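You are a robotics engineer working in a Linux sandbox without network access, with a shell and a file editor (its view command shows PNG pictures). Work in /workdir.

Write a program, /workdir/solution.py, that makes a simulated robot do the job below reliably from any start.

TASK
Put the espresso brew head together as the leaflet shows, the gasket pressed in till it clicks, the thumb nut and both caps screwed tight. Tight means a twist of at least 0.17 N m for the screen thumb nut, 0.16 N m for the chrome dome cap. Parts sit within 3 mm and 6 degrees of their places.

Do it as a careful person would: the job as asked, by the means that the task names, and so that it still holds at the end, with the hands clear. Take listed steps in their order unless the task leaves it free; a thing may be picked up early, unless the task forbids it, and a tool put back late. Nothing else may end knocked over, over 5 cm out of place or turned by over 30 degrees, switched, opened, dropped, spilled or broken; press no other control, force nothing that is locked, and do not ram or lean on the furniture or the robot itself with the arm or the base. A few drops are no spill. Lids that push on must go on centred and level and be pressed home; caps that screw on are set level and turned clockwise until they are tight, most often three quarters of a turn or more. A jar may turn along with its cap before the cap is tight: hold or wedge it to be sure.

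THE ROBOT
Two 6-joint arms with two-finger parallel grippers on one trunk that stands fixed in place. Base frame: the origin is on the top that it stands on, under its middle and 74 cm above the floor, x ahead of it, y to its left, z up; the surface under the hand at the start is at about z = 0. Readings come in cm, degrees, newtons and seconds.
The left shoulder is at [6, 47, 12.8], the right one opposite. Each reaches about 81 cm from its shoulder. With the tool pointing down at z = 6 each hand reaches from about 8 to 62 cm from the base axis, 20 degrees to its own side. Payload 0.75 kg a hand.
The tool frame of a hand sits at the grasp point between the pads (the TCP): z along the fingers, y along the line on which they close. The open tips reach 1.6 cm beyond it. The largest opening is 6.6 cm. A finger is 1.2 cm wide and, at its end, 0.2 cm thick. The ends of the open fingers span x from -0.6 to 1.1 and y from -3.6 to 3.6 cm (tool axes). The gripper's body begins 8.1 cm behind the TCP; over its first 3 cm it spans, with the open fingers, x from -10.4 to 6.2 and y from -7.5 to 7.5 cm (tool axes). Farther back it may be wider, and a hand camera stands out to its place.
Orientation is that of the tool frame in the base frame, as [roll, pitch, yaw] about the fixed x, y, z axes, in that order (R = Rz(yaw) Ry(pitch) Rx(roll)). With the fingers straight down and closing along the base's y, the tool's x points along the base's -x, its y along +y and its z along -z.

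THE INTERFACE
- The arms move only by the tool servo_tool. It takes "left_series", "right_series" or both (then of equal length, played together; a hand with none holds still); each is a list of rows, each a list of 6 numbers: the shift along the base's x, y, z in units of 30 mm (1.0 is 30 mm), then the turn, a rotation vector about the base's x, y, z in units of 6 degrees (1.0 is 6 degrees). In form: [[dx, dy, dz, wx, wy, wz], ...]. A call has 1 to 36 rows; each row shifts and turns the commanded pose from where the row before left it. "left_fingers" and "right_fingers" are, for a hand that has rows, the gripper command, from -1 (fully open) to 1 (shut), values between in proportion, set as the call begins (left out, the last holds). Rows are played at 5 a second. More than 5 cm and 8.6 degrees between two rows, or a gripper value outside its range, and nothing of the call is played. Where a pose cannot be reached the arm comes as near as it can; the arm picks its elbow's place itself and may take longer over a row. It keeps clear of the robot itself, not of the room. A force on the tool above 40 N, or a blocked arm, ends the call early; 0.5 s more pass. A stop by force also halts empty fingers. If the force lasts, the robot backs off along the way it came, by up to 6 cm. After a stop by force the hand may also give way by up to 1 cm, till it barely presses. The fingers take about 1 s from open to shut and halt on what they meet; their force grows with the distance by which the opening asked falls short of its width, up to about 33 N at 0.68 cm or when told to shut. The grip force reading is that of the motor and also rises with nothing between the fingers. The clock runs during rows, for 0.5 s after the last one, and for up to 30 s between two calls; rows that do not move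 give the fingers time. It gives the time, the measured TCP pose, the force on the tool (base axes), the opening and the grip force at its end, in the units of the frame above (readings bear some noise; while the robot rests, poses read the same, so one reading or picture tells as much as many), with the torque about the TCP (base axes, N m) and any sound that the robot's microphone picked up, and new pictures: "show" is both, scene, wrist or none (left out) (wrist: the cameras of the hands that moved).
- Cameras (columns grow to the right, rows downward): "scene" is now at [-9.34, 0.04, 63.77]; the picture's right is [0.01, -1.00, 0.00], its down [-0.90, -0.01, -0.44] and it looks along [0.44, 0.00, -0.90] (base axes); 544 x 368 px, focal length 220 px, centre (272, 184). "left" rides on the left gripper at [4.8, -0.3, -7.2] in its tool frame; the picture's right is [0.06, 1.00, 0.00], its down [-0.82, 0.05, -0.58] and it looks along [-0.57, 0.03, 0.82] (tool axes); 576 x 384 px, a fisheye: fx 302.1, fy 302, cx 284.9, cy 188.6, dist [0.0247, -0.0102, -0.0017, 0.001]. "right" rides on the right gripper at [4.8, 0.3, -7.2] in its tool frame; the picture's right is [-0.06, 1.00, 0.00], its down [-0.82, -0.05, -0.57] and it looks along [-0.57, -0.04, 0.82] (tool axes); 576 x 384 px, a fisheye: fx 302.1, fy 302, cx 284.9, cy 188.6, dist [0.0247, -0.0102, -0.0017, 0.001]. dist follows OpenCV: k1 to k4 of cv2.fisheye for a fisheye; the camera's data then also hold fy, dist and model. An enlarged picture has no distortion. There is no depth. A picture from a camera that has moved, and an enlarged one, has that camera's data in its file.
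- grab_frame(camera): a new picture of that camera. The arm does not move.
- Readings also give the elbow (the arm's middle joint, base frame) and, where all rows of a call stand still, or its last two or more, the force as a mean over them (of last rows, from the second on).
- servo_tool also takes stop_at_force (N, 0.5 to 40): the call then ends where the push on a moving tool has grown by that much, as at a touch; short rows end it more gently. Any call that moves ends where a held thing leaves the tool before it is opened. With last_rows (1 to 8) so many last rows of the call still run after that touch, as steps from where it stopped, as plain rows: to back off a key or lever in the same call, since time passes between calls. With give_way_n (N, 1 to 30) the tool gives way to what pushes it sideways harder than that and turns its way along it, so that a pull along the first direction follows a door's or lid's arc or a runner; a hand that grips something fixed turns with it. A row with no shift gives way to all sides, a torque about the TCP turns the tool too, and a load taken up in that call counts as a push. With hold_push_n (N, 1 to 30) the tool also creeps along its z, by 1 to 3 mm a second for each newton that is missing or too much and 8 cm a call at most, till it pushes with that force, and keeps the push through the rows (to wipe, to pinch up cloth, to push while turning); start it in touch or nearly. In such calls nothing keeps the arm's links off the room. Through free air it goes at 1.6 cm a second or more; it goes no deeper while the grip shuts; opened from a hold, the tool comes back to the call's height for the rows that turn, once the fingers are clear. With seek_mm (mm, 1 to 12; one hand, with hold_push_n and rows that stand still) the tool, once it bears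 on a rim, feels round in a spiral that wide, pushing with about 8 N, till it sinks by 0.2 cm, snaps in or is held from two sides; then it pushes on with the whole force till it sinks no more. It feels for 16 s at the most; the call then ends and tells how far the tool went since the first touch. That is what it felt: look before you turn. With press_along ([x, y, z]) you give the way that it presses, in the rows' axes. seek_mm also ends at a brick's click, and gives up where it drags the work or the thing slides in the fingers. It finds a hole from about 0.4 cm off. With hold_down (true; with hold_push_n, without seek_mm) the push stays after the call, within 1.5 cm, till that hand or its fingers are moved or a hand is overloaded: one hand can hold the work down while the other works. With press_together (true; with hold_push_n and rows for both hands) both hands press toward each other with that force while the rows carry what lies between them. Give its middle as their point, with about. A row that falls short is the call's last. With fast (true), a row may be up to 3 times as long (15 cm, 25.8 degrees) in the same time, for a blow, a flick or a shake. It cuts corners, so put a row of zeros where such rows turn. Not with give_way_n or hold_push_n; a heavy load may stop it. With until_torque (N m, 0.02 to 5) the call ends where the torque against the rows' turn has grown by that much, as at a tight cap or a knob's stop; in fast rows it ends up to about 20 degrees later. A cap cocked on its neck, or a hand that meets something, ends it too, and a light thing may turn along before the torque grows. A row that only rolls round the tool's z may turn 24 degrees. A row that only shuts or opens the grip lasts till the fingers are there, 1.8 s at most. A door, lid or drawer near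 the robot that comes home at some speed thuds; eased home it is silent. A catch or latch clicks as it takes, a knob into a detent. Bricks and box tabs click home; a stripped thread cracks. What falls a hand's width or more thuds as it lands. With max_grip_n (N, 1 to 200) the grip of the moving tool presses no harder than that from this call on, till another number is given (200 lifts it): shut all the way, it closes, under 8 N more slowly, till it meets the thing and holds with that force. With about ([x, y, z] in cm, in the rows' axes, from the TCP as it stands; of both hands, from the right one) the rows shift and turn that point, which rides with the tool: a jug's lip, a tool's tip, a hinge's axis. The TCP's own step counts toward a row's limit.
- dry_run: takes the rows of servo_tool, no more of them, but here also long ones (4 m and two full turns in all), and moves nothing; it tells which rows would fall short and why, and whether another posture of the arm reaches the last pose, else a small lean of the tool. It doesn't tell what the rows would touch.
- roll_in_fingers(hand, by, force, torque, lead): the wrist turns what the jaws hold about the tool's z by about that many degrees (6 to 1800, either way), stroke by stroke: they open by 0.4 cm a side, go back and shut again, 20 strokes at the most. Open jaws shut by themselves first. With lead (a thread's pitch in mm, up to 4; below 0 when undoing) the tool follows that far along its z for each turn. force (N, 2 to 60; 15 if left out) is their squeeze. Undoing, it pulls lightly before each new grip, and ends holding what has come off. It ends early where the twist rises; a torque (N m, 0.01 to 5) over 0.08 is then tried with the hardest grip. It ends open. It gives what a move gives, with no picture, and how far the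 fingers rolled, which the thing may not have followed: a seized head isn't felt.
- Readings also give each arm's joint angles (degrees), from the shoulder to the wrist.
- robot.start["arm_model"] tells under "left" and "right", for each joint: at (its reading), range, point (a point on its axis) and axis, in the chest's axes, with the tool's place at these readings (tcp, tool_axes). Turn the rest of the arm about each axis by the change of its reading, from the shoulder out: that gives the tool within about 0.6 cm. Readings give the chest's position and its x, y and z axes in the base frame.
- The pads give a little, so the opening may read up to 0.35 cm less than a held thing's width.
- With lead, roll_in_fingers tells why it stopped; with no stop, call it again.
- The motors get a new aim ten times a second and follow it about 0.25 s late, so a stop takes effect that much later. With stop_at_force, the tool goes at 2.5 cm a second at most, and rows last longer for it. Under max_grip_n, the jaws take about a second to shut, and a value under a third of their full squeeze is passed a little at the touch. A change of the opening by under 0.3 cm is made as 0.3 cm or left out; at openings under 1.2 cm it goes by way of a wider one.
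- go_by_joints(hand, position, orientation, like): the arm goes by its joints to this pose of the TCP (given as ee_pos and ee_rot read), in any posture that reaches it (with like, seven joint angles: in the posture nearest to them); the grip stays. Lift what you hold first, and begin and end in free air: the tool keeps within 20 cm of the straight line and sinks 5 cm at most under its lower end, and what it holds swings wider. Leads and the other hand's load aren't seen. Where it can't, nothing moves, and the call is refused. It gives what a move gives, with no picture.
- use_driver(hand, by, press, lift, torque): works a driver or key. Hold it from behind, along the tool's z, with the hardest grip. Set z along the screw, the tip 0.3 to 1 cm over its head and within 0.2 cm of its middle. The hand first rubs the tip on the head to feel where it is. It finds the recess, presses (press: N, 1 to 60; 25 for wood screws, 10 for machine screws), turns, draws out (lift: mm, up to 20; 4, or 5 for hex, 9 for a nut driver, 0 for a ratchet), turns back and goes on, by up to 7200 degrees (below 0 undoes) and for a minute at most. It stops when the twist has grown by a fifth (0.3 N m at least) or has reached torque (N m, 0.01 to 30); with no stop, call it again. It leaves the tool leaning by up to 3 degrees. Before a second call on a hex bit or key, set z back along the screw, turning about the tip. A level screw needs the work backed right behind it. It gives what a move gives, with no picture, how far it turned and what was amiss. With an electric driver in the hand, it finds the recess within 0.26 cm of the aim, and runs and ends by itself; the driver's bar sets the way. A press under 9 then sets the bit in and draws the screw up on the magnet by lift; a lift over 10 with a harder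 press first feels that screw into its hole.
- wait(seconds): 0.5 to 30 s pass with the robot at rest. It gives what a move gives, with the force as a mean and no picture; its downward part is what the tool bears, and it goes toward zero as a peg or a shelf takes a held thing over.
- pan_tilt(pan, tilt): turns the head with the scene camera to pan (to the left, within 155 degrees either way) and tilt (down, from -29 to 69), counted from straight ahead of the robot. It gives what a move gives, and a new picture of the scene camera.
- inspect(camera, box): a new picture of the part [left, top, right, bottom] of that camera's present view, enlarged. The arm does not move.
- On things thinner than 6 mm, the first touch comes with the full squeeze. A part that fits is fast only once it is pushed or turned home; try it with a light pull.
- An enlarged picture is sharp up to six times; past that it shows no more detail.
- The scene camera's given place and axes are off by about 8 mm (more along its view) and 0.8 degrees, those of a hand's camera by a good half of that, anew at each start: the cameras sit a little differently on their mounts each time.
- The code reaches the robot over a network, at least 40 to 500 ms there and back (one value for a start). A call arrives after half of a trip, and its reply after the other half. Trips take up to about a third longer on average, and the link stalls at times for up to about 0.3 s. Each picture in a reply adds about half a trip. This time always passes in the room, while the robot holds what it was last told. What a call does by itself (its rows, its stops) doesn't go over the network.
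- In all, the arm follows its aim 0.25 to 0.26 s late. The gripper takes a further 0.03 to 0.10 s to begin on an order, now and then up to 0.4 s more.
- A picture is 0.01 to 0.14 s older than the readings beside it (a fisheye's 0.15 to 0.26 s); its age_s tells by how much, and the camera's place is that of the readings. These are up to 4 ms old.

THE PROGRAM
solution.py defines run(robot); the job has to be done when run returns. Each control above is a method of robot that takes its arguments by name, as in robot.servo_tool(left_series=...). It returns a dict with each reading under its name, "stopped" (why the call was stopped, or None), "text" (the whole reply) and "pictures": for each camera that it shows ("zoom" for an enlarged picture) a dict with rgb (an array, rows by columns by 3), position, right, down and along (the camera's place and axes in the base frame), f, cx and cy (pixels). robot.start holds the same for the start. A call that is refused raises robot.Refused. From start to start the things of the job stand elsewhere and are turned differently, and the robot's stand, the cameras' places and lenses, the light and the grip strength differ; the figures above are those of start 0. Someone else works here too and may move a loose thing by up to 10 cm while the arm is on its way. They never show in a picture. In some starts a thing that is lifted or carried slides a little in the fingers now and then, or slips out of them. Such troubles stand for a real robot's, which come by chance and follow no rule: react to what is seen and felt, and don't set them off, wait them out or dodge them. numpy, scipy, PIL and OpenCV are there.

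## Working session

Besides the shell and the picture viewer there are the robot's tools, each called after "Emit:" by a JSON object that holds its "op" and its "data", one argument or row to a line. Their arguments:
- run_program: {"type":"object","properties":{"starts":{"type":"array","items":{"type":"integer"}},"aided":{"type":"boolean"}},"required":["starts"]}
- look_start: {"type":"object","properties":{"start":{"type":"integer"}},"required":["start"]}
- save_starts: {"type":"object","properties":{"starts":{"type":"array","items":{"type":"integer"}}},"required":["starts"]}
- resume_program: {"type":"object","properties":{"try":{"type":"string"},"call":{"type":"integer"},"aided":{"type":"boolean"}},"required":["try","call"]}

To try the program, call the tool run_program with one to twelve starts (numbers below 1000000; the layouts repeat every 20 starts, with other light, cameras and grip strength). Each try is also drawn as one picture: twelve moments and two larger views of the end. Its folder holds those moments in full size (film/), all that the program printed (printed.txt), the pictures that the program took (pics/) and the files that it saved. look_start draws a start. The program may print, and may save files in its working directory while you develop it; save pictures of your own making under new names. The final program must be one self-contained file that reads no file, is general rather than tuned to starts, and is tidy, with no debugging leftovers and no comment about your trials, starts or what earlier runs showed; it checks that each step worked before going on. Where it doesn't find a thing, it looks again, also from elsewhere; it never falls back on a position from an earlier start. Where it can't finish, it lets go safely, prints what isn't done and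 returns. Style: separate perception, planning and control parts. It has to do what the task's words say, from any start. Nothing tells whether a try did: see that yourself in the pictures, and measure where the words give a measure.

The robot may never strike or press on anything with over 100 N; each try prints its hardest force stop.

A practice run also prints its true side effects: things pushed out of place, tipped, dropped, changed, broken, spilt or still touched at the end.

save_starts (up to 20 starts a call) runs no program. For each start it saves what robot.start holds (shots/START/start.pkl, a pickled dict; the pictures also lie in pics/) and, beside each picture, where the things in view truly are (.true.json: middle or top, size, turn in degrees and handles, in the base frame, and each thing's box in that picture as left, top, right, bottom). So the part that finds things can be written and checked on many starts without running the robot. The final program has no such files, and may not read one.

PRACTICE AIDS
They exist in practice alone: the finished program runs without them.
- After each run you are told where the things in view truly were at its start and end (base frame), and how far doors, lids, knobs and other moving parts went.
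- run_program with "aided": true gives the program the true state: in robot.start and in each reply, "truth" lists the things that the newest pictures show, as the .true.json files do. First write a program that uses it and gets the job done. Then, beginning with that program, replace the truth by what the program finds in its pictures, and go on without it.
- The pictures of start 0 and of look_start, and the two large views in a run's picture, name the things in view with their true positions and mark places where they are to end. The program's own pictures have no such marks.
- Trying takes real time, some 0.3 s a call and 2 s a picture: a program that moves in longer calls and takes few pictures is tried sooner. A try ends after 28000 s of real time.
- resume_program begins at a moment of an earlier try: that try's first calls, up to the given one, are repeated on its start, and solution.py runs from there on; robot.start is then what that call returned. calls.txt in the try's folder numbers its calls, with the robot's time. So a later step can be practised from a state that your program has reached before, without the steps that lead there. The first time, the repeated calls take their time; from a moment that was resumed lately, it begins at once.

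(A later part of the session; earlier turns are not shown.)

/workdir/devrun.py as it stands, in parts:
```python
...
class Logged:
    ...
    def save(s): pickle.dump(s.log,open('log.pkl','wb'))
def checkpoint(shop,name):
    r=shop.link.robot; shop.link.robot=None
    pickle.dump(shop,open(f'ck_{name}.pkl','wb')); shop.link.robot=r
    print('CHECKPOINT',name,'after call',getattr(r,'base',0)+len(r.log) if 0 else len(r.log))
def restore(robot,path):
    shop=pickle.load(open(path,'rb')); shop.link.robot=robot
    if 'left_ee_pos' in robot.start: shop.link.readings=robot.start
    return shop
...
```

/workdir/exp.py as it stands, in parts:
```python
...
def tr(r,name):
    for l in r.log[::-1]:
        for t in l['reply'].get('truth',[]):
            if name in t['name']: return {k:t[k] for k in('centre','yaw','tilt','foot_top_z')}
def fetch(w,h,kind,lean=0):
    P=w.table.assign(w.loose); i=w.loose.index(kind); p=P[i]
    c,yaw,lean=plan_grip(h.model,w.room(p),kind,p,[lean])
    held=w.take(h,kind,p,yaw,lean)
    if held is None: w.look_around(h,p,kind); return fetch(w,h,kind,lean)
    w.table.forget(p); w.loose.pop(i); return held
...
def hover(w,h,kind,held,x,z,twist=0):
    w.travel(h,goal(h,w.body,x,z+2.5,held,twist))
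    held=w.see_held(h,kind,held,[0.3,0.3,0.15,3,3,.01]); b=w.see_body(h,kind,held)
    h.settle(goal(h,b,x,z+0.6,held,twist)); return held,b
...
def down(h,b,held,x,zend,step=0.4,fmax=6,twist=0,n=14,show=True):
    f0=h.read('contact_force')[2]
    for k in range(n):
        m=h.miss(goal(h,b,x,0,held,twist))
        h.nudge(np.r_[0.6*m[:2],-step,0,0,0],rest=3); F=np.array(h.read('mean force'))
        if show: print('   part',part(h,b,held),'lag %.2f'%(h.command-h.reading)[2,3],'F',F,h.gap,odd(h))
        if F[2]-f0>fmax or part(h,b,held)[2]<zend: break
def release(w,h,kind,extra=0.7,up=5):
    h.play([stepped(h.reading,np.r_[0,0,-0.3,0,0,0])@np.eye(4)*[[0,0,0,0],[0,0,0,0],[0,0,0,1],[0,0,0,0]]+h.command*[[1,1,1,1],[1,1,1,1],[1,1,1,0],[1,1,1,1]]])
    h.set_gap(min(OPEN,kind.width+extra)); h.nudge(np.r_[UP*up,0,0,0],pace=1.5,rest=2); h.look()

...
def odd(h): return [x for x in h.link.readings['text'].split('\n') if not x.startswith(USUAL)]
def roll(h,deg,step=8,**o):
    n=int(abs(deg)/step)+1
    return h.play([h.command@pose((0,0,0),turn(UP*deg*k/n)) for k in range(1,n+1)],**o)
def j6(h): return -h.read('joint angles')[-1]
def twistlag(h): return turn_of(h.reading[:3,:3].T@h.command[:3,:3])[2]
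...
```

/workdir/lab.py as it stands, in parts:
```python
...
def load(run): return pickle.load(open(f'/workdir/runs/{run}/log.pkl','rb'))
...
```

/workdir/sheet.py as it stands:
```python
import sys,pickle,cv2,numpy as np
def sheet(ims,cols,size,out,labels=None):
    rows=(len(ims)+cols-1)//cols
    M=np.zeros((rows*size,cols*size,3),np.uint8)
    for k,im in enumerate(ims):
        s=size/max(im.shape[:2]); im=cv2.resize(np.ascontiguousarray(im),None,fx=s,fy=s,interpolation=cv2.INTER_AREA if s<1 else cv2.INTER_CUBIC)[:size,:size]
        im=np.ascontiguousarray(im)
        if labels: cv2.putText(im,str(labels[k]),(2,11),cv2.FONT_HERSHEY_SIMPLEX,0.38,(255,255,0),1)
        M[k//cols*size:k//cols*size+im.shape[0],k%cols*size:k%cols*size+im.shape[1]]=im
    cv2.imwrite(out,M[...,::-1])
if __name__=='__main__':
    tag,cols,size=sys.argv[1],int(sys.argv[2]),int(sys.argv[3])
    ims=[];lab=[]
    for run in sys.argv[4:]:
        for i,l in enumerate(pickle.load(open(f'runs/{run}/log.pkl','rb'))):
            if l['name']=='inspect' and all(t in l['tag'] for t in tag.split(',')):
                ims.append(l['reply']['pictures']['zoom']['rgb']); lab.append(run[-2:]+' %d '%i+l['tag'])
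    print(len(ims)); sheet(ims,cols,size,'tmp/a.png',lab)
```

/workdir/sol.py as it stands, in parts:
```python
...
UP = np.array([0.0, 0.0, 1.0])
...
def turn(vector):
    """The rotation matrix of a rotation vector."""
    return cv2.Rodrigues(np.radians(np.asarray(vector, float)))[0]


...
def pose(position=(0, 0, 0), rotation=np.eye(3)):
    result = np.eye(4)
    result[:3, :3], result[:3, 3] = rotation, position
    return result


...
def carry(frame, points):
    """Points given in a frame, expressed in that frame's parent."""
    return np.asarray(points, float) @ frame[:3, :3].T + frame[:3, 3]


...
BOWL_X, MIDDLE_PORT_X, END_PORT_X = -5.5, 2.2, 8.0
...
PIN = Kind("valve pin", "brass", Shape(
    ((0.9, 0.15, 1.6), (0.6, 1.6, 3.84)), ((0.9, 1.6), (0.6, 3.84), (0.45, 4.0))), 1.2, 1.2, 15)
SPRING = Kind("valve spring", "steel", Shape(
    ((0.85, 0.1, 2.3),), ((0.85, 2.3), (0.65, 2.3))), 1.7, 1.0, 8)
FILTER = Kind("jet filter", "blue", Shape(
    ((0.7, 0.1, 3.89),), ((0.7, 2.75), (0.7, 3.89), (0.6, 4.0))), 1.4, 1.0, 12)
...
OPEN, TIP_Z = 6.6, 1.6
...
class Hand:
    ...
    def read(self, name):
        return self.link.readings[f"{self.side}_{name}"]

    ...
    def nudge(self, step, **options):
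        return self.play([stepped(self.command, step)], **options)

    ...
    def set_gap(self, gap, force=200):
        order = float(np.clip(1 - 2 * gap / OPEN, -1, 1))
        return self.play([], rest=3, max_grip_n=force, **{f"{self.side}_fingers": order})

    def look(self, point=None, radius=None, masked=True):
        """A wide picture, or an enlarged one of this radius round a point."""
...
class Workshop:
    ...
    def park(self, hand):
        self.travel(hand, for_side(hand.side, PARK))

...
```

```bash
cd /workdir && cat runs/021_start11/printed.txt
```

```text
3.0 138.8 [-0.22, 0.1, 0.04] []
  match 0.79 seen [-5.53  0.12  7.47] miss [-0.01  0.02 -0.03 -0.24 -0.07 -0.04] gap 2.29 2.21 rolled 280 T [-0.12, -0.12, 0.0] F [0.3, -1.0, -3.9] [] {'centre': [22.2, -0.1, 8.2], 'yaw': -26.0, 'tilt': 0, 'foot_top_z': [7.5, 8.9]} t 309.4
  match 0.74 seen [-5.63  0.42  7.42] miss [ 0.01 -0.    0.05  0.51 -0.03 -0.31] gap 2.29 2.21 rolled 282 T [-0.04, -0.15, 0.02] F [-0.2, -1.0, 0.6] [] {'centre': [22.2, -0.1, 8.1], 'yaw': 46.0, 'tilt': 0, 'foot_top_z': [7.4, 8.8]} t 332.0
  match 0.76 seen [-5.62  0.42  7.32] miss [ 0.    0.01 -0.13  0.02  0.04  0.01] gap 2.29 2.27 rolled 281 T [-0.03, -0.01, 0.05] F [-2.5, 5.1, -0.1] [] {'centre': [22.2, -0.1, 8.0], 'yaw': 124.0, 'tilt': 0, 'foot_top_z': [7.3, 8.7]} t 358.7
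  match 0.74 seen [-5.63  0.42  7.25] miss [ 0.05 -0.05  0.14 -0.5  -0.2  -0.  ] gap 2.31 2.21 rolled 281 T [-0.22, -0.05, 0.06] F [0.2, -0.8, -10.7] [] {'centre': [22.2, 0.2, 8.0], 'yaw': -136.0, 'tilt': 0, 'foot_top_z': [7.2, 8.7]} t 385.5
  match 0.83 seen [-5.72  0.73  7.16] miss [-0.07  0.26 -0.22  0.88  0.36 -0.01] gap 2.23 2.23 rolled 280 T [-0.17, 0.05, 0.04] F [0.2, 1.5, -1.0] [] {'centre': [22.2, 0.2, 7.9], 'yaw': -59.0, 'tilt': 0, 'foot_top_z': [7.2, 8.6]} t 412.5
  match 0.82 seen [-5.73  0.72  7.11] miss [-0.04 -0.02  0.13  0.05  0.14  0.  ] gap 2.31 2.29 rolled 281 T [-0.04, -0.13, 0.05] F [-1.9, 5.5, -1.0] [] {'centre': [22.2, 0.2, 7.8], 'yaw': 19.0, 'tilt': 0, 'foot_top_z': [7.1, 8.5]} t 434.3
  match 0.77 seen [-5.74  0.71  7.03] miss [-0.01 -0.02 -0.04 -0.21  0.02  0.  ] gap 2.31 2.31 rolled 281 T [-0.07, -0.04, 0.03] F [-1.3, 3.8, -0.4] [] {'centre': [22.2, 0.2, 7.7], 'yaw': 99.0, 'tilt': 0, 'foot_top_z': [7.0, 8.4]} t 454.8
  match 0.79 seen [-5.74  0.71  6.94] miss [ 0.06 -0.02 -0.28 -0.28 -0.17 -0.  ] gap 2.27 2.25 rolled 83 T [-0.01, 0.02, -0.03] F [-0.7, 1.4, 1.0] ['stopped in row 12 (left hand): the torque grew by the amount asked; the commanded pose is now the measured one'] {'centre': [22.2, 0.2, 7.7], 'yaw': -2.0, 'tilt': 0, 'foot_top_z': [7.0, 8.4]} t 476.1
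{'centre': [22.2, 0.2, 7.7], 'yaw': -2.0, 'tilt': 0, 'foot_top_z': [7.0, 8.4]}
CHECKPOINT nut2 after call 88
```

```bash
cd /workdir && tail -14 runs/021_start11/calls.txt | cut -c1-220; python3 - <<'EOF'
import pickle,numpy as np
np.set_printoptions(precision=2,suppress=True,linewidth=200)
L=pickle.load(open('runs/021_start11/log.pkl','rb'))
for i,l in enumerate(L):
    r=l['reply']
    t=[x for x in r.get('truth',[]) if 'body' in x['name']]
    if t: print(i,l['name'],t[0]['centre'],t[0]['yaw'],t[0]['tilt'])
EOF
```

```text
267 454.8 s servo_tool
268 456.2 s servo_tool
269 464.0 s servo_tool
270 464.8 s servo_tool
271 464.9 s inspect
272 466.1 s servo_tool
273 467.1 s servo_tool
274 468.1 s servo_tool
275 469.1 s servo_tool
276 470.1 s servo_tool
277 471.1 s servo_tool
278 472.9 s servo_tool
279 476.1 s servo_tool
280 476.2 s inspect
0 servo_tool [27.8, -0.7, 4.1] -2.0 0
1 servo_tool [27.8, -0.7, 4.1] -2.0 0
2 servo_tool [27.8, -0.7, 4.1] -2.0 0
3 inspect [27.8, -0.7, 4.1] -2.0 0
4 servo_tool [27.8, -0.7, 4.1] -2.0 0
5 servo_tool [27.8, -0.7, 4.1] -2.0 0
6 servo_tool [27.8, -0.7, 4.1] -2.0 0
7 servo_tool [27.8, -0.7, 4.1] -2.0 0
8 servo_tool [27.8, -0.7, 4.1] -2.0 0
9 servo_tool [27.8, -0.7, 4.1] -2.0 0
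10 servo_tool [27.8, -0.7, 4.1] -2.0 0
11 servo_tool [27.7, -0.5, 4.1] -4.0 0
12 servo_tool [27.7, -0.5, 4.1] -4.0 0
13 servo_tool [27.7, -0.5, 4.1] -4.0 0
14 servo_tool [27.7, -0.5, 4.1] -4.0 0
15 inspect [27.7, -0.5, 4.1] -4.0 0
16 servo_tool [27.7, -0.5, 4.1] -4.0 0
17 servo_tool [27.7, -0.5, 4.1] -4.0 0
18 servo_tool [27.7, -0.5, 4.1] -4.0 0
19 servo_tool [27.7, -0.5, 4.1] -4.0 0
20 servo_tool [27.7, -0.5, 4.1] -4.0 0
21 servo_tool [27.7, -0.5, 4.1] -4.0 0
22 servo_tool [27.7, -0.5, 4.1] -4.0 0
23 servo_tool [27.7, -0.5, 4.1] -4.0 0
24 inspect [27.7, -0.5, 4.1] -4.0 0
25 servo_tool [27.7, -0.5, 4.1] -4.0 0
26 servo_tool [27.7, -0.5, 4.1] -4.0 0
27 servo_tool [27.7, -0.5, 4.1] -4.0 0
28 servo_tool [27.7, -0.5, 4.1] -4.0 0
29 servo_tool [27.7, -0.5, 4.1] -4.0 0
30 servo_tool [27.7, -0.5, 4.1] -4.0 0
31 servo_tool [27.7, -0.5, 4.1] -4.0 0
32 servo_tool [27.7, -0.5, 4.1] -4.0 0
33 servo_tool [27.7, -0.5, 4.1] -4.0 0
34 servo_tool [27.7, -0.5, 4.1] -4.0 0
35 servo_tool [27.7, -0.5, 4.1] -4.0 0
36 servo_tool [27.7, -0.5, 4.1] -4.0 0
37 inspect [27.7, -0.5, 4.1] -4.0 0
38 servo_tool [27.7, -0.5, 4.1] -4.0 0
39 servo_tool [27.7, -0.5, 4.1] -4.0 0
40 servo_tool [27.7, -0.5, 4.1] -4.0 0
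41 servo_tool [27.7, -0.5, 4.1] -4.0 0
42 servo_tool [27.7, -0.5, 4.1] -4.0 0
43 servo_tool [27.7, -0.5, 4.1] -4.0 0
44 servo_tool [27.7, -0.5, 4.1] -4.0 0
45 servo_tool [27.6, -0.3, 4.1] -5.0 0
46 servo_tool [27.6, -0.3, 4.1] -5.0 0
47 servo_tool [27.6, -0.3, 4.1] -5.0 0
48 servo_tool [27.6, -0.3, 4.1] -5.0 0
49 servo_tool [27.6, -0.3, 4.1] -5.0 0
50 inspect [27.6, -0.3, 4.1] -5.0 0
51 servo_tool [27.6, -0.3, 4.1] -5.0 0
52 servo_tool [27.6, -0.3, 4.1] -5.0 0
53 servo_tool [27.6, -0.3, 4.1] -5.0 0
54 servo_tool [27.6, -0.3, 4.1] -5.0 0
55 servo_tool [27.6, -0.3, 4.1] -5.0 0
56 servo_tool [27.6, -0.3, 4.1] -5.0 0
57 servo_tool [27.6, -0.3, 4.1] -5.0 0
58 servo_tool [27.6, -0.3, 4.1] -5.0 0
59 servo_tool [27.6, -0.3, 4.1] -5.0 0
60 servo_tool [27.6, -0.3, 4.1] -5.0 0
61 servo_tool [27.6, -0.3, 4.1] -5.0 0
62 servo_tool [27.6, -0.3, 4.1] -5.0 0
63 inspect [27.6, -0.3, 4.1] -5.0 0
64 servo_tool [27.6, -0.3, 4.1] -5.0 0
65 servo_tool [27.6, -0.3, 4.1] -5.0 0
66 servo_tool [27.6, -0.3, 4.1] -5.0 0
67 servo_tool [27.6, -0.3, 4.1] -5.0 0
68 servo_tool [27.6, -0.3, 4.1] -5.0 0
69 servo_tool [27.6, -0.3, 4.1] -5.0 0
70 servo_tool [27.6, -0.3, 4.1] -5.0 0
71 inspect [27.6, -0.3, 4.1] -5.0 0
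72 servo_tool [27.6, -0.3, 4.1] -5.0 0
73 servo_tool [27.6, -0.3, 4.1] -5.0 0
74 servo_tool [27.6, -0.3, 4.1] -5.0 0
75 servo_tool [27.6, -0.3, 4.1] -5.0 0
76 servo_tool [27.6, -0.3, 4.1] -5.0 0
77 servo_tool [27.6, -0.3, 4.1] -5.0 0
78 inspect [27.6, -0.3, 4.1] -5.0 0
79 servo_tool [27.6, -0.3, 4.1] -5.0 0
80 servo_tool [27.6, -0.3, 4.1] -5.0 0
81 servo_tool [27.6, -0.3, 4.1] -5.0 0
82 servo_tool [27.6, -0.3, 4.1] -5.0 0
83 servo_tool [27.6, -0.3, 4.1] -5.0 0
84 servo_tool [27.6, -0.3, 4.1] -5.0 0
85 servo_tool [27.6, -0.3, 4.1] -5.0 0
86 servo_tool [27.6, -0.3, 4.1] -5.0 0
87 inspect [27.6, -0.3, 4.1] -5.0 0
```

```bash
cd /workdir && cat > solution.py <<'EOF'
import sys; sys.path.insert(0,'/workdir')
from exp import *
def run(robot):
    r=Logged(robot)
    try:
        w=restore(r,'/workdir/runs/021_start11/ck_nut2.pkl'); h=w.hands[0]; b=w.b; held=w.held
        h.command=pickle.load(open('/workdir/tmp/cmd.pkl','rb')) if 0 else h.reading
        def st(tag): print(tag,'j6 %.1f lag %.1f'%(j6(h),twistlag(h)),'T',h.read('torque'),'F',h.link.readings.get('left_mean force'),'nut',tr(r,'nut')['yaw'],tr(r,'nut')['foot_top_z'],'body',tr(r,'body')['yaw'],h.gap,h.read('gripper_force'),odd(h))
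        h.nudge(np.r_[0,0,-0.8,0,0,0],rest=3); st('down')
        roll(h,40,rest=3); st('a')
        for k in range(14):
            roll(h,6,rest=3); st(k)
        h.set_gap(0,200)
        for k in range(8):
            roll(h,6,rest=3); st(k)
    finally: r.save()
EOF
```

```text
(no output)
```

Emit:
{"op": "resume_program", "data": {
  "try": "021_start11",
  "call": 278,
  "aided": true
}}

```text
start 11: the program ran to its end; ended at 510 s after 25 calls; force stops 0; side effects: brew nut is still touched; picture: runs/022_start11/film.png
truly, at the start (base frame, cm): brew head body middle [27.8, -0.7, 4.1], turned -2.0 degrees; brass diffuser middle [5.8, 21.6, 0.8], turned 27.0 degrees; shower screen middle [33.6, 32.6, 0.6], turned 30.0 degrees; brass valve pin middle [3.8, -14.7, 2.0], turned 13.0 degrees; valve spring middle [33.5, -44.2, 1.2], turned 122.0 degrees; blue jet filter middle [37.4, -13.9, 2.0], turned 141.0 degrees; group gasket middle [27.3, 12.7, 0.8], turned -135.0 degrees; screen thumb nut middle [11.5, 4.5, 0.7], turned 24.0 degrees; chrome dome cap middle [13.4, -21.5, 1.7], turned 108.0 degrees; chrome dome cap middle [32.9, -29.3, 1.7], turned -153.0 degrees; leaflet middle [57.5, -5.9, 13.3], turned -93.0 degrees
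truly, at the end (base frame, cm): brew head body middle [27.6, -0.3, 4.1], turned -5.0 degrees; shower screen middle [22.2, 0.2, 6.4], turned -145.0 degrees; brass valve pin middle [3.8, -14.7, 2.0], turned 13.0 degrees; valve spring middle [33.5, -44.2, 1.2], turned 122.0 degrees; blue jet filter middle [37.4, -13.9, 2.0], turned 141.0 degrees; group gasket middle [22.2, 0.2, 6.0], turned -150.0 degrees; screen thumb nut middle [22.2, 0.2, 7.7], turned 10.0 degrees; chrome dome cap middle [13.4, -21.5, 1.7], turned 108.0 degrees; chrome dome cap middle [32.9, -29.3, 1.7], turned -153.0 degrees; leaflet middle [57.5, -5.9, 13.3], turned -93.0 degrees
0.01] F [-0.2, 0.95, 9.49] nut 106.0 [7.0, 8.4] body -5.0 2.21 19.4 []
a j6 -100.8 lag 0.5 T [0.0, 0.01, 0.04] F [-1.63, 4.6, 1.66] nut 67.0 [7.0, 8.4] body -5.0 2.21 19.2 []
0 j6 -94.1 lag -0.0 T [0.16, 0.01, 0.0] F [-1.17, 2.85, 4.47] nut 61.0 [7.0, 8.4] body -5.0 2.21 19.6 []
1 j6 -88.5 lag 0.5 T [-0.21, -0.03, 0.07] F [-1.27, 4.31, 1.63] nut 55.0 [7.0, 8.4] body -5.0 2.21 19.5 []
2 j6 -82.5 lag 0.5 T [-0.24, -0.07, 0.03] F [-1.55, 4.2, -0.1] nut 49.0 [7.0, 8.4] body -5.0 2.21 19.0 []
3 j6 -76.6 lag 0.7 T [-0.14, -0.08, 0.08] F [-1.56, 5.15, 1.3] nut 44.0 [7.0, 8.4] body -5.0 2.21 19.8 []
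4 j6 -70.2 lag 0.3 T [0.05, -0.09, 0.03] F [-1.67, 5.54, 2.47] nut 79.0 [7.0, 8.4] body -5.0 2.23 19.9 []
5 j6 -64.1 lag 0.2 T [0.02, -0.12, 0.05] F [-1.62, 5.55, 1.14] nut 73.0 [7.0, 8.4] body -5.0 2.23 19.3 []
6 j6 -57.9 lag 0.1 T [0.01, -0.1, 0.02] F [-2.41, 6.84, 1.4] nut 67.0 [7.0, 8.4] body -5.0 2.23 19.8 []
7 j6 -52.1 lag 0.4 T [0.02, -0.1, 0.02] F [-2.32, 6.13, 1.1] nut 61.0 [7.0, 8.4] body -5.0 2.23 19.7 []
8 j6 -46.2 lag 0.4 T [0.02, -0.14, 0.03] F [-2.15, 6.12, 0.82] nut 55.0 [7.0, 8.4] body -5.0 2.23 19.3 []
9 j6 -40.1 lag 0.3 T [-0.03, -0.11, 0.05] F [-2.15, 6.07, 1.31] nut 49.0 [7.0, 8.4] body -5.0 2.23 20.2 []
10 j6 -34.4 lag 0.6 T [0.05, -0.18, 0.06] F [-2.63, 6.33, 0.93] nut 43.0 [7.0, 8.4] body -5.0 2.23 20.0 []
11 j6 -28.9 lag 1.1 T [0.01, -0.14, 0.12] F [-1.68, 5.14, 1.45] nut 37.0 [7.0, 8.4] body -5.0 2.23 19.8 []
12 j6 -23.1 lag 1.3 T [-0.15, 0.05, 0.15] F [-1.86, 5.42, 0.66] nut 32.0 [7.0, 8.4] body -5.0 2.23 19.3 []
13 j6 -17.7 lag 1.8 T [0.06, 0.09, 0.23] F [-1.56, 2.62, 4.89] nut 27.0 [7.0, 8.4] body -5.0 2.23 19.7 []
0 j6 -12.2 lag 2.3 T [-0.14, 0.19, 0.3] F [-2.23, 5.48, 1.13] nut 21.0 [7.0, 8.4] body -5.0 2.21 32.7 []
1 j6 -6.6 lag 2.6 T [0.1, -0.02, 0.38] F [-2.32, 5.06, 2.99] nut 16.0 [7.0, 8.4] body -5.0 2.21 32.3 []
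2 j6 -1.3 lag 3.3 T [0.1, 0.12, 0.4] F [-1.45, 2.69, 4.47] nut 12.0 [7.0, 8.4] body -5.0 2.21 32.8 []
3 j6 5.4 lag 2.6 T [-0.01, -0.07, 0.39] F [-2.69, 6.99, 2.44] nut 11.0 [7.0, 8.4] body -5.0 2.25 33.6 []
4 j6 11.6 lag 2.3 T [-0.02, -0.02, 0.27] F [-3.91, 10.36, 2.56] nut 10.0 [7.0, 8.4] body -5.0 2.25 32.9 []
5 j6 18.2 lag 1.5 T [0.07, -0.02, 0.17] F [-3.91, 11.97, 4.68] nut 10.0 [7.0, 8.4] body -5.0 2.16 31.6 []
6 j6 23.5 lag 2.2 T [0.0, -0.04, 0.31] F [-4.29, 13.58, 3.73] nut 10.0 [7.0, 8.4] body -5.0 2.14 30.5 []
7 j6 28.8 lag 2.8 T [-0.01, -0.07, 0.35] F [-5.01, 15.78, 4.39] nut 10.0 [7.0, 8.4] body -5.0 2.14 30.7 []
```

```bash
cd /workdir && head -12 runs/022_start11/printed.txt
```

```text
down j6 -140.7 lag 0.0 T [0.17, 0.11, -0.01] F [-0.2, 0.95, 9.49] nut 106.0 [7.0, 8.4] body -5.0 2.21 19.4 []
a j6 -100.8 lag 0.5 T [0.0, 0.01, 0.04] F [-1.63, 4.6, 1.66] nut 67.0 [7.0, 8.4] body -5.0 2.21 19.2 []
0 j6 -94.1 lag -0.0 T [0.16, 0.01, 0.0] F [-1.17, 2.85, 4.47] nut 61.0 [7.0, 8.4] body -5.0 2.21 19.6 []
1 j6 -88.5 lag 0.5 T [-0.21, -0.03, 0.07] F [-1.27, 4.31, 1.63] nut 55.0 [7.0, 8.4] body -5.0 2.21 19.5 []
2 j6 -82.5 lag 0.5 T [-0.24, -0.07, 0.03] F [-1.55, 4.2, -0.1] nut 49.0 [7.0, 8.4] body -5.0 2.21 19.0 []
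3 j6 -76.6 lag 0.7 T [-0.14, -0.08, 0.08] F [-1.56, 5.15, 1.3] nut 44.0 [7.0, 8.4] body -5.0 2.21 19.8 []
4 j6 -70.2 lag 0.3 T [0.05, -0.09, 0.03] F [-1.67, 5.54, 2.47] nut 79.0 [7.0, 8.4] body -5.0 2.23 19.9 []
5 j6 -64.1 lag 0.2 T [0.02, -0.12, 0.05] F [-1.62, 5.55, 1.14] nut 73.0 [7.0, 8.4] body -5.0 2.23 19.3 []
6 j6 -57.9 lag 0.1 T [0.01, -0.1, 0.02] F [-2.41, 6.84, 1.4] nut 67.0 [7.0, 8.4] body -5.0 2.23 19.8 []
7 j6 -52.1 lag 0.4 T [0.02, -0.1, 0.02] F [-2.32, 6.13, 1.1] nut 61.0 [7.0, 8.4] body -5.0 2.23 19.7 []
8 j6 -46.2 lag 0.4 T [0.02, -0.14, 0.03] F [-2.15, 6.12, 0.82] nut 55.0 [7.0, 8.4] body -5.0 2.23 19.3 []
9 j6 -40.1 lag 0.3 T [-0.03, -0.11, 0.05] F [-2.15, 6.07, 1.31] nut 49.0 [7.0, 8.4] body -5.0 2.23 20.2 []
```

```bash
cd /workdir && cat > solution.py <<'EOF'
import sys; sys.path.insert(0,'/workdir')
from exp import *
def run(robot):
    r=Logged(robot)
    try:
        w=restore(r,'/workdir/runs/021_start11/ck_nut2.pkl'); h=w.hands[0]; b=w.b; held=w.held
        h.command=h.reading
        def st(tag): print(tag,'j6 %.1f lag %.1f'%(j6(h),twistlag(h)),'T',h.read('torque')[2],'F',h.link.readings.get('left_mean force'),'nut',tr(r,'nut')['yaw'],h.gap,odd(h))
        h.nudge(np.r_[0,0,-0.3,0,0,0],rest=3); st('down')
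        for k in range(10):
            roll(h,2 if k<4 else 6,rest=3); st(k)
    finally: r.save()
EOF
```

```text
(no output)
```

Emit:
{"op": "resume_program", "data": {
  "try": "021_start11",
  "call": 280,
  "aided": true
}}

```text
start 11: the program ran to its end; ended at 493 s after 11 calls; force stops 0; side effects: brew nut is still touched; picture: runs/023_start11/film.png
truly, at the start (base frame, cm): brew head body middle [27.8, -0.7, 4.1], turned -2.0 degrees; brass diffuser middle [5.8, 21.6, 0.8], turned 27.0 degrees; shower screen middle [33.6, 32.6, 0.6], turned 30.0 degrees; brass valve pin middle [3.8, -14.7, 2.0], turned 13.0 degrees; valve spring middle [33.5, -44.2, 1.2], turned 122.0 degrees; blue jet filter middle [37.4, -13.9, 2.0], turned 141.0 degrees; group gasket middle [27.3, 12.7, 0.8], turned -135.0 degrees; screen thumb nut middle [11.5, 4.5, 0.7], turned 24.0 degrees; chrome dome cap middle [13.4, -21.5, 1.7], turned 108.0 degrees; chrome dome cap middle [32.9, -29.3, 1.7], turned -153.0 degrees; leaflet middle [57.5, -5.9, 13.3], turned -93.0 degrees
truly, at the end (base frame, cm): brew head body middle [27.6, -0.4, 4.1], turned -4.0 degrees; shower screen middle [22.1, 0.1, 6.4], turned -147.0 degrees; brass valve pin middle [3.8, -14.7, 2.0], turned 13.0 degrees; valve spring middle [33.5, -44.2, 1.2], turned 122.0 degrees; blue jet filter middle [37.4, -13.9, 2.0], turned 141.0 degrees; group gasket middle [22.2, 0.1, 6.0], turned -150.0 degrees; screen thumb nut middle [22.2, 0.1, 7.7], turned -2.0 degrees; chrome dome cap middle [13.4, -21.5, 1.7], turned 108.0 degrees; chrome dome cap middle [32.9, -29.3, 1.7], turned -153.0 degrees; leaflet middle [57.5, -5.9, 13.3], turned -93.0 degrees
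down j6 -57.4 lag 0.1 T -0.02 F [-0.68, 1.5, 5.04] nut -2.0 2.25 []
0 j6 -57.3 lag 1.9 T 0.21 F [-0.9, 1.33, 4.85] nut -2.0 2.25 []
1 j6 -55.2 lag 1.9 T 0.18 F [-1.97, 3.85, 6.83] nut -2.0 2.25 []
2 j6 -53.1 lag 1.7 T 0.23 F [-1.79, 3.68, 5.55] nut -2.0 2.25 []
3 j6 -50.2 lag 0.8 T 0.05 F [-2.07, 5.68, 4.6] nut -2.0 2.23 []
4 j6 -44.3 lag 1.1 T 0.15 F [-3.5, 7.99, 7.96] nut -2.0 2.16 []
5 j6 -38.8 lag 1.5 T 0.2 F [-3.72, 9.25, 6.46] nut -2.0 2.12 []
6 j6 -33.0 lag 1.7 T 0.25 F [-5.35, 12.77, 5.55] nut -2.0 2.12 []
7 j6 -25.9 lag 0.8 T 0.08 F [-5.56, 13.91, 6.82] nut -2.0 1.93 []
8 j6 -20.4 lag 1.4 T 0.17 F [-7.06, 18.35, 7.02] nut -2.0 1.81 []
9 j6 -14.2 lag 1.2 T 0.17 F [-6.92, 17.54, 11.79] nut -2.0 1.68 []
```

```bash
cd /workdir && cat > solution.py <<'EOF'
import sys; sys.path.insert(0,'/workdir')
from exp import *
def run(robot):
    r=Logged(robot)
    try:
        w=restore(r,'/workdir/runs/021_start11/ck_nut2.pkl'); h=w.hands[0]; b=w.b
        h.command=h.reading
        h.set_gap(3.6); h.nudge(np.r_[UP*8,0,0,0]); w.body=pose((27.62,-0.33,0),turn(UP*-4.8)); w.park(h); h.set_gap(OPEN)
        h=w.hands[1]
        held=fetch(w,h,PIN); held,b=hover(w,h,PIN,held,MIDDLE_PORT_X,7.3)
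        h.look(carry(b,[MIDDLE_PORT_X,0,8]),3)
        w.b=b; w.held=held; checkpoint(w,'pin0')
        down(h,b,held,MIDDLE_PORT_X,5.0,0.3,7); h.look(carry(b,[MIDDLE_PORT_X,0,7.5]),3); print(tr(r,'pin'))
        release(w,h,PIN); h.look(carry(b,[MIDDLE_PORT_X,0,7.5]),3); print(tr(r,'pin'))
        checkpoint(w,'pin')
    finally: r.save()
EOF
```

```text
(no output)
```

Emit:
{"op": "resume_program", "data": {
  "try": "021_start11",
  "call": 280,
  "aided": true
}}

```text
start 11: the program ran to its end; ended at 535 s after 43 calls; force stops 0; side effects: none; picture: runs/024_start11/film.png
truly, at the start (base frame, cm): brew head body middle [27.8, -0.7, 4.1], turned -2.0 degrees; brass diffuser middle [5.8, 21.6, 0.8], turned 27.0 degrees; shower screen middle [33.6, 32.6, 0.6], turned 30.0 degrees; brass valve pin middle [3.8, -14.7, 2.0], turned 13.0 degrees; valve spring middle [33.5, -44.2, 1.2], turned 122.0 degrees; blue jet filter middle [37.4, -13.9, 2.0], turned 141.0 degrees; group gasket middle [27.3, 12.7, 0.8], turned -135.0 degrees; screen thumb nut middle [11.5, 4.5, 0.7], turned 24.0 degrees; chrome dome cap middle [13.4, -21.5, 1.7], turned 108.0 degrees; chrome dome cap middle [32.9, -29.3, 1.7], turned -153.0 degrees; leaflet middle [57.5, -5.9, 13.3], turned -93.0 degrees
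truly, at the end (base frame, cm): brew head body middle [27.6, -0.3, 4.1], turned -5.0 degrees; shower screen middle [22.1, 0.2, 6.4], turned -148.0 degrees; brass valve pin middle [29.8, -0.5, 7.0], turned -3.0 degrees; valve spring middle [33.5, -44.2, 1.2], turned 122.0 degrees; blue jet filter middle [37.4, -13.9, 2.0], turned 141.0 degrees; group gasket middle [22.2, 0.2, 6.0], turned -150.0 degrees; screen thumb nut middle [22.2, 0.2, 7.7], turned -2.0 degrees; chrome dome cap middle [13.4, -21.5, 1.7], turned 108.0 degrees; chrome dome cap middle [32.9, -29.3, 1.7], turned -153.0 degrees; leaflet middle [57.5, -5.9, 13.3], turned -93.0 degrees
   gap 1.09 13.2 expected top [ 0.37 -0.05  0.48]
   held valve pin [0.87] top [ 0.37 -0.01  0.46] axis [ 0.31 -0.02]
   held valve pin [0.83] top [ 0.37 -0.01  0.47] axis [ 0.59 -0.07]
   held valve pin [0.85] top [ 0.37 -0.01  0.47] axis [ 0.64 -0.05]
   body [0.9  0.86] [np.int64(119), np.int64(668)] [ 0.45  0.11  0.   -0.29 -0.09  0.19] sd [0.   0.01 0.01 0.08 0.06 0.03]
CHECKPOINT pin0 after call 27
   part [ 2.2  -0.02  7.64] lag -0.52 F [0.24 0.95 1.32] 1.09 []
   part [ 2.17 -0.06  7.17] lag -0.35 F [0.77 1.62 0.92] 1.09 []
   part [ 2.2  -0.    7.03] lag -0.51 F [0.41 0.89 1.27] 1.09 []
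   part [ 2.2  -0.06  6.66] lag -0.44 F [0.37 1.25 0.98] 1.09 []
   part [ 2.2  -0.03  6.4 ] lag -0.48 F [0.38 0.99 1.01] 1.09 []
   part [2.22 0.04 6.16] lag -0.54 F [0.55 0.27 1.  ] 1.09 []
   part [ 2.2  -0.04  5.71] lag -0.39 F [0.89 1.15 1.08] 1.09 []
   part [ 2.15 -0.04  5.34] lag -0.31 F [1.48 2.57 1.02] 1.09 []
   part [ 2.17 -0.05  5.08] lag -0.35 F [1.29 2.32 1.28] 1.09 []
   part [ 2.13 -0.03  4.84] lag -0.41 F [0.9  1.23 0.89] 1.09 []
{'centre': [29.8, -0.5, 7.0], 'yaw': -3.0, 'tilt': 0, 'foot_top_z': [5.0, 9.0]}
{'centre': [29.8, -0.5, 7.0], 'yaw': -3.0, 'tilt': 0, 'foot_top_z': [5.0, 9.0]}
CHECKPOINT pin after call 43
```

```bash
cd /workdir && head -8 runs/024_start11/printed.txt; python3 sheet.py "" 4 280 024_start11
```

```text
   gap 1.09 13.2 expected top [ 0.37 -0.05  0.48]
   held valve pin [0.87] top [ 0.37 -0.01  0.46] axis [ 0.31 -0.02]
   held valve pin [0.83] top [ 0.37 -0.01  0.47] axis [ 0.59 -0.07]
   held valve pin [0.85] top [ 0.37 -0.01  0.47] axis [ 0.64 -0.05]
   body [0.9  0.86] [np.int64(119), np.int64(668)] [ 0.45  0.11  0.   -0.29 -0.09  0.19] sd [0.   0.01 0.01 0.08 0.06 0.03]
CHECKPOINT pin0 after call 27
   part [ 2.2  -0.02  7.64] lag -0.52 F [0.24 0.95 1.32] 1.09 []
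   part [ 2.17 -0.06  7.17] lag -0.35 F [0.77 1.62 0.92] 1.09 []
11
```

View /workdir/tmp/a.png

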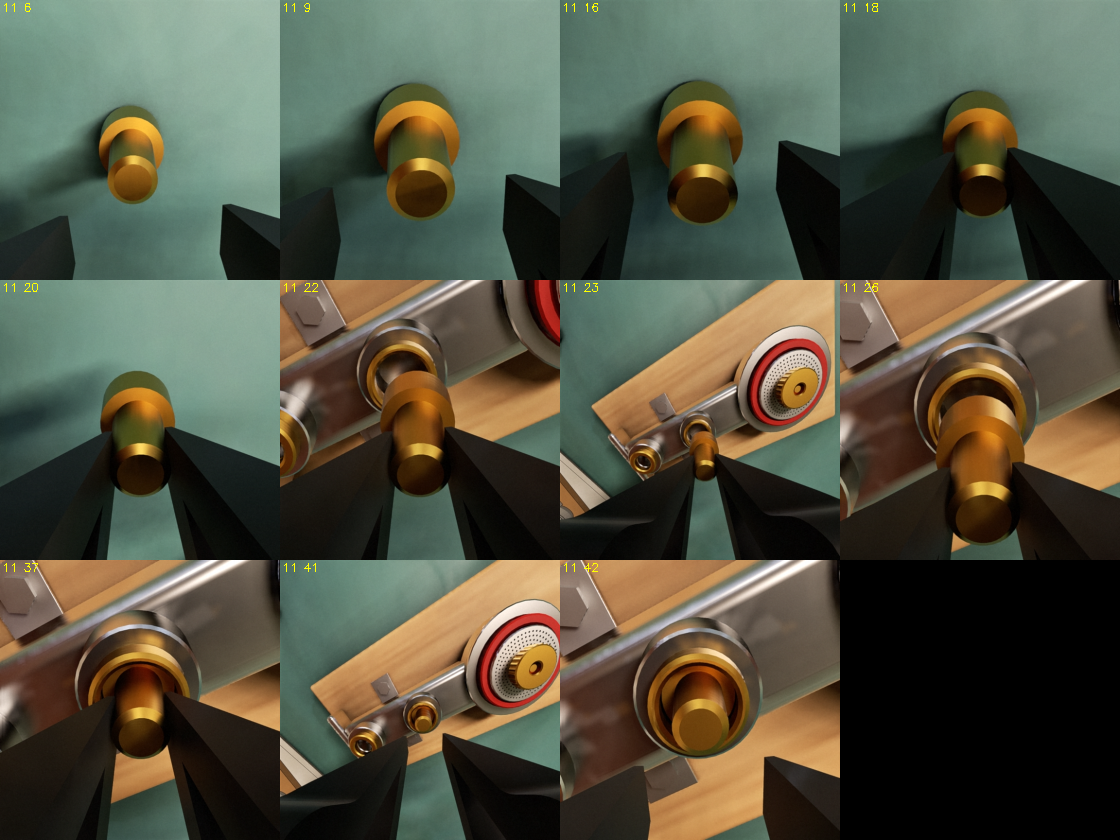

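```bash
cd /workdir && cat > solution.py <<'EOF'
import sys; sys.path.insert(0,'/workdir')
from exp import *
def run(robot):
    r=Logged(robot)
    try:
        w=restore(r,'/workdir/runs/024_start11/ck_pin.pkl'); h=w.hands[1]; w.body=w.b
        held=fetch(w,h,SPRING); held,b=hover(w,h,SPRING,held,MIDDLE_PORT_X,9.0)
        h.look(carry(b,[MIDDLE_PORT_X,0,9.5]),3)
        w.b=b; w.held=held; checkpoint(w,'spring0')
        down(h,b,held,MIDDLE_PORT_X,6.6,0.3,5); h.look(carry(b,[MIDDLE_PORT_X,0,7.5]),3); print(tr(r,'spring'))
        release(w,h,SPRING); h.look(carry(b,[MIDDLE_PORT_X,0,7.5]),3); print(tr(r,'spring'),tr(r,'pin'))
        checkpoint(w,'spring')
        held=fetch(w,h,FILTER); held,b=hover(w,h,FILTER,held,END_PORT_X,7.3)
        h.look(carry(b,[END_PORT_X,0,8]),3)
        down(h,b,held,END_PORT_X,4.8,0.3,5); h.look(carry(b,[END_PORT_X,0,7.5]),3); print(tr(r,'filter'))
        release(w,h,FILTER); h.look(carry(b,[END_PORT_X,0,7.5]),3); print(tr(r,'filter'))
        w.b=b; checkpoint(w,'filter')
    finally: r.save()
EOF
```

```text
(no output)
```

Emit:
{"op": "resume_program", "data": {
  "try": "024_start11",
  "call": 323,
  "aided": true
}}

```text
start 11: the program ran to its end; ended at 633 s after 83 calls; force stops 0; side effects: none; picture: runs/025_start11/film.png
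truly, at the start (base frame, cm): brew head body middle [27.8, -0.7, 4.1], turned -2.0 degrees; brass diffuser middle [5.8, 21.6, 0.8], turned 27.0 degrees; shower screen middle [33.6, 32.6, 0.6], turned 30.0 degrees; brass valve pin middle [3.8, -14.7, 2.0], turned 13.0 degrees; valve spring middle [33.5, -44.2, 1.2], turned 122.0 degrees; blue jet filter middle [37.4, -13.9, 2.0], turned 141.0 degrees; group gasket middle [27.3, 12.7, 0.8], turned -135.0 degrees; screen thumb nut middle [11.5, 4.5, 0.7], turned 24.0 degrees; chrome dome cap middle [13.4, -21.5, 1.7], turned 108.0 degrees; chrome dome cap middle [32.9, -29.3, 1.7], turned -153.0 degrees; leaflet middle [57.5, -5.9, 13.3], turned -93.0 degrees
truly, at the end (base frame, cm): brew head body middle [27.6, -0.3, 4.1], turned -5.0 degrees; shower screen middle [22.1, 0.2, 6.4], turned -148.0 degrees; brass valve pin middle [29.8, -0.5, 7.0], turned -3.0 degrees; valve spring middle [29.5, -0.9, 9.7], turned 165.0 degrees; blue jet filter middle [35.6, -0.9, 7.0], turned 152.0 degrees; group gasket middle [22.2, 0.2, 6.0], turned -150.0 degrees; screen thumb nut middle [22.2, 0.2, 7.7], turned -2.0 degrees; chrome dome cap middle [13.4, -21.5, 1.7], turned 108.0 degrees; chrome dome cap middle [32.9, -29.3, 1.7], turned -153.0 degrees; leaflet middle [57.5, -5.9, 13.3], turned -93.0 degrees
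.27] axis [ 1.34 -1.13]
   held valve spring [0.64] top [-0.01  0.03  1.4 ] axis [ 1.04 -1.3 ]
   held valve spring [0.59] top [-0.08  0.01  1.5 ] axis [ 3.16 -0.85]
   body [0.93 0.85] [np.int64(120), np.int64(711)] [-0.04 -0.04 -0.03 -0.14  0.17  0.02] sd [0.   0.01 0.01 0.08 0.06 0.04]
CHECKPOINT spring0 after call 27
   part [2.23 0.08 9.14] lag -0.00 F [1.78 3.06 1.27] 1.68 []
   part [ 2.17 -0.07  8.47] lag 0.36 F [2.61 4.56 1.49] 1.68 []
   part [ 2.15 -0.09  8.13] lag 0.40 F [1.68 4.09 0.55] 1.68 []
   part [ 2.12 -0.1   7.85] lag 0.38 F [3.1  6.53 4.58] 1.68 []
   part [ 2.14 -0.02  7.81] lag 0.12 F [2.28 5.03 5.26] 1.68 []
   part [ 2.11 -0.02  7.55] lag 0.08 F [2.25 5.2  5.8 ] 1.64 []
   part [2.13 0.04 7.56] lag -0.22 F [1.78 4.05 8.41] 1.64 []
{'centre': [29.6, -0.8, 10.1], 'yaw': 171.0, 'tilt': 7, 'foot_top_z': [8.8, 11.5]}
{'centre': [29.5, -0.9, 9.7], 'yaw': 165.0, 'tilt': 27, 'foot_top_z': [8.1, 11.2]} {'centre': [29.8, -0.5, 7.0], 'yaw': -3.0, 'tilt': 0, 'foot_top_z': [5.0, 9.0]}
CHECKPOINT spring after call 40
   gap 1.32 10.1 expected top [0.16 0.02 0.39]
   held jet filter [0.87] top [ 0.17 -0.01  0.4 ] axis [ 1.07 -0.57]
   held jet filter [0.75] top [ 0.17 -0.01  0.39] axis [ 0.5  -0.12]
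   held jet filter [0.76] top [ 0.18 -0.01  0.38] axis [ 0.59 -0.44]
   body [1.   0.79] [np.int64(71), np.int64(590)] [-0.05 -0.06 -0.06 -0.19  0.33  0.1 ] sd [0.01 0.01 0.01 0.08 0.09 0.05]
   part [ 7.91 -0.03  7.55] lag 1.34 F [5.61 9.05 1.38] 1.32 []
   part [7.93 0.03 7.42] lag 1.17 F [5.18 8.15 1.47] 1.32 []
   part [ 7.9  -0.05  7.09] lag 1.20 F [5.53 8.3  1.52] 1.32 []
   part [ 7.93 -0.01  7.02] lag 0.97 F [5.01 7.53 0.96] 1.32 []
   part [7.96 0.03 6.8 ] lag 0.89 F [4.28 7.03 1.55] 1.32 []
   part [ 7.98 -0.04  6.34] lag 1.05 F [5.68 8.49 1.02] 1.32 []
   part [ 7.98 -0.03  6.1 ] lag 0.99 F [4.58 7.25 0.9 ] 1.32 []
   part [ 7.98 -0.01  5.85] lag 0.94 F [4.51 7.35 0.97] 1.32 []
   part [ 7.96 -0.03  5.35] lag 1.14 F [5.61 9.47 0.92] 1.32 []
   part [ 7.97 -0.03  5.35] lag 0.84 F [4.39 6.72 0.72] 1.32 []
   part [ 7.98 -0.03  5.09] lag 0.80 F [4.12 6.47 0.9 ] 1.32 []
   part [ 7.99 -0.03  4.9 ] lag 0.69 F [4.34 6.98 3.51] 1.32 []
   part [8.02 0.02 4.89] lag 0.40 F [3.47 5.88 3.55] 1.32 []
   part [8.02 0.09 4.89] lag 0.10 F [2.92 4.41 4.84] 1.32 []
{'centre': [35.6, -0.9, 7.0], 'yaw': 152.0, 'tilt': 0, 'foot_top_z': [5.0, 9.0]}
{'centre': [35.6, -0.9, 7.0], 'yaw': 152.0, 'tilt': 0, 'foot_top_z': [5.0, 9.0]}
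CHECKPOINT filter after call 83
```

```bash
cd /workdir && head -22 runs/025_start11/printed.txt; python3 sheet.py "" 6 200 025_start11
```

```text
   gap 1.68 6.1 expected top [0.13 0.05 1.11]
   held valve spring [0.57] top [0.05 0.03 1.27] axis [ 1.34 -1.13]
   held valve spring [0.64] top [-0.01  0.03  1.4 ] axis [ 1.04 -1.3 ]
   held valve spring [0.59] top [-0.08  0.01  1.5 ] axis [ 3.16 -0.85]
   body [0.93 0.85] [np.int64(120), np.int64(711)] [-0.04 -0.04 -0.03 -0.14  0.17  0.02] sd [0.   0.01 0.01 0.08 0.06 0.04]
CHECKPOINT spring0 after call 27
   part [2.23 0.08 9.14] lag -0.00 F [1.78 3.06 1.27] 1.68 []
   part [ 2.17 -0.07  8.47] lag 0.36 F [2.61 4.56 1.49] 1.68 []
   part [ 2.15 -0.09  8.13] lag 0.40 F [1.68 4.09 0.55] 1.68 []
   part [ 2.12 -0.1   7.85] lag 0.38 F [3.1  6.53 4.58] 1.68 []
   part [ 2.14 -0.02  7.81] lag 0.12 F [2.28 5.03 5.26] 1.68 []
   part [ 2.11 -0.02  7.55] lag 0.08 F [2.25 5.2  5.8 ] 1.64 []
   part [2.13 0.04 7.56] lag -0.22 F [1.78 4.05 8.41] 1.64 []
{'centre': [29.6, -0.8, 10.1], 'yaw': 171.0, 'tilt': 7, 'foot_top_z': [8.8, 11.5]}
{'centre': [29.5, -0.9, 9.7], 'yaw': 165.0, 'tilt': 27, 'foot_top_z': [8.1, 11.2]} {'centre': [29.8, -0.5, 7.0], 'yaw': -3.0, 'tilt': 0, 'foot_top_z': [5.0, 9.0]}
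CHECKPOINT spring after call 40
   gap 1.32 10.1 expected top [0.16 0.02 0.39]
   held jet filter [0.87] top [ 0.17 -0.01  0.4 ] axis [ 1.07 -0.57]
   held jet filter [0.75] top [ 0.17 -0.01  0.39] axis [ 0.5  -0.12]
   held jet filter [0.76] top [ 0.18 -0.01  0.38] axis [ 0.59 -0.44]
   body [1.   0.79] [np.int64(71), np.int64(590)] [-0.05 -0.06 -0.06 -0.19  0.33  0.1 ] sd [0.01 0.01 0.01 0.08 0.09 0.05]
   part [ 7.91 -0.03  7.55] lag 1.34 F [5.61 9.05 1.38] 1.32 []
22
```

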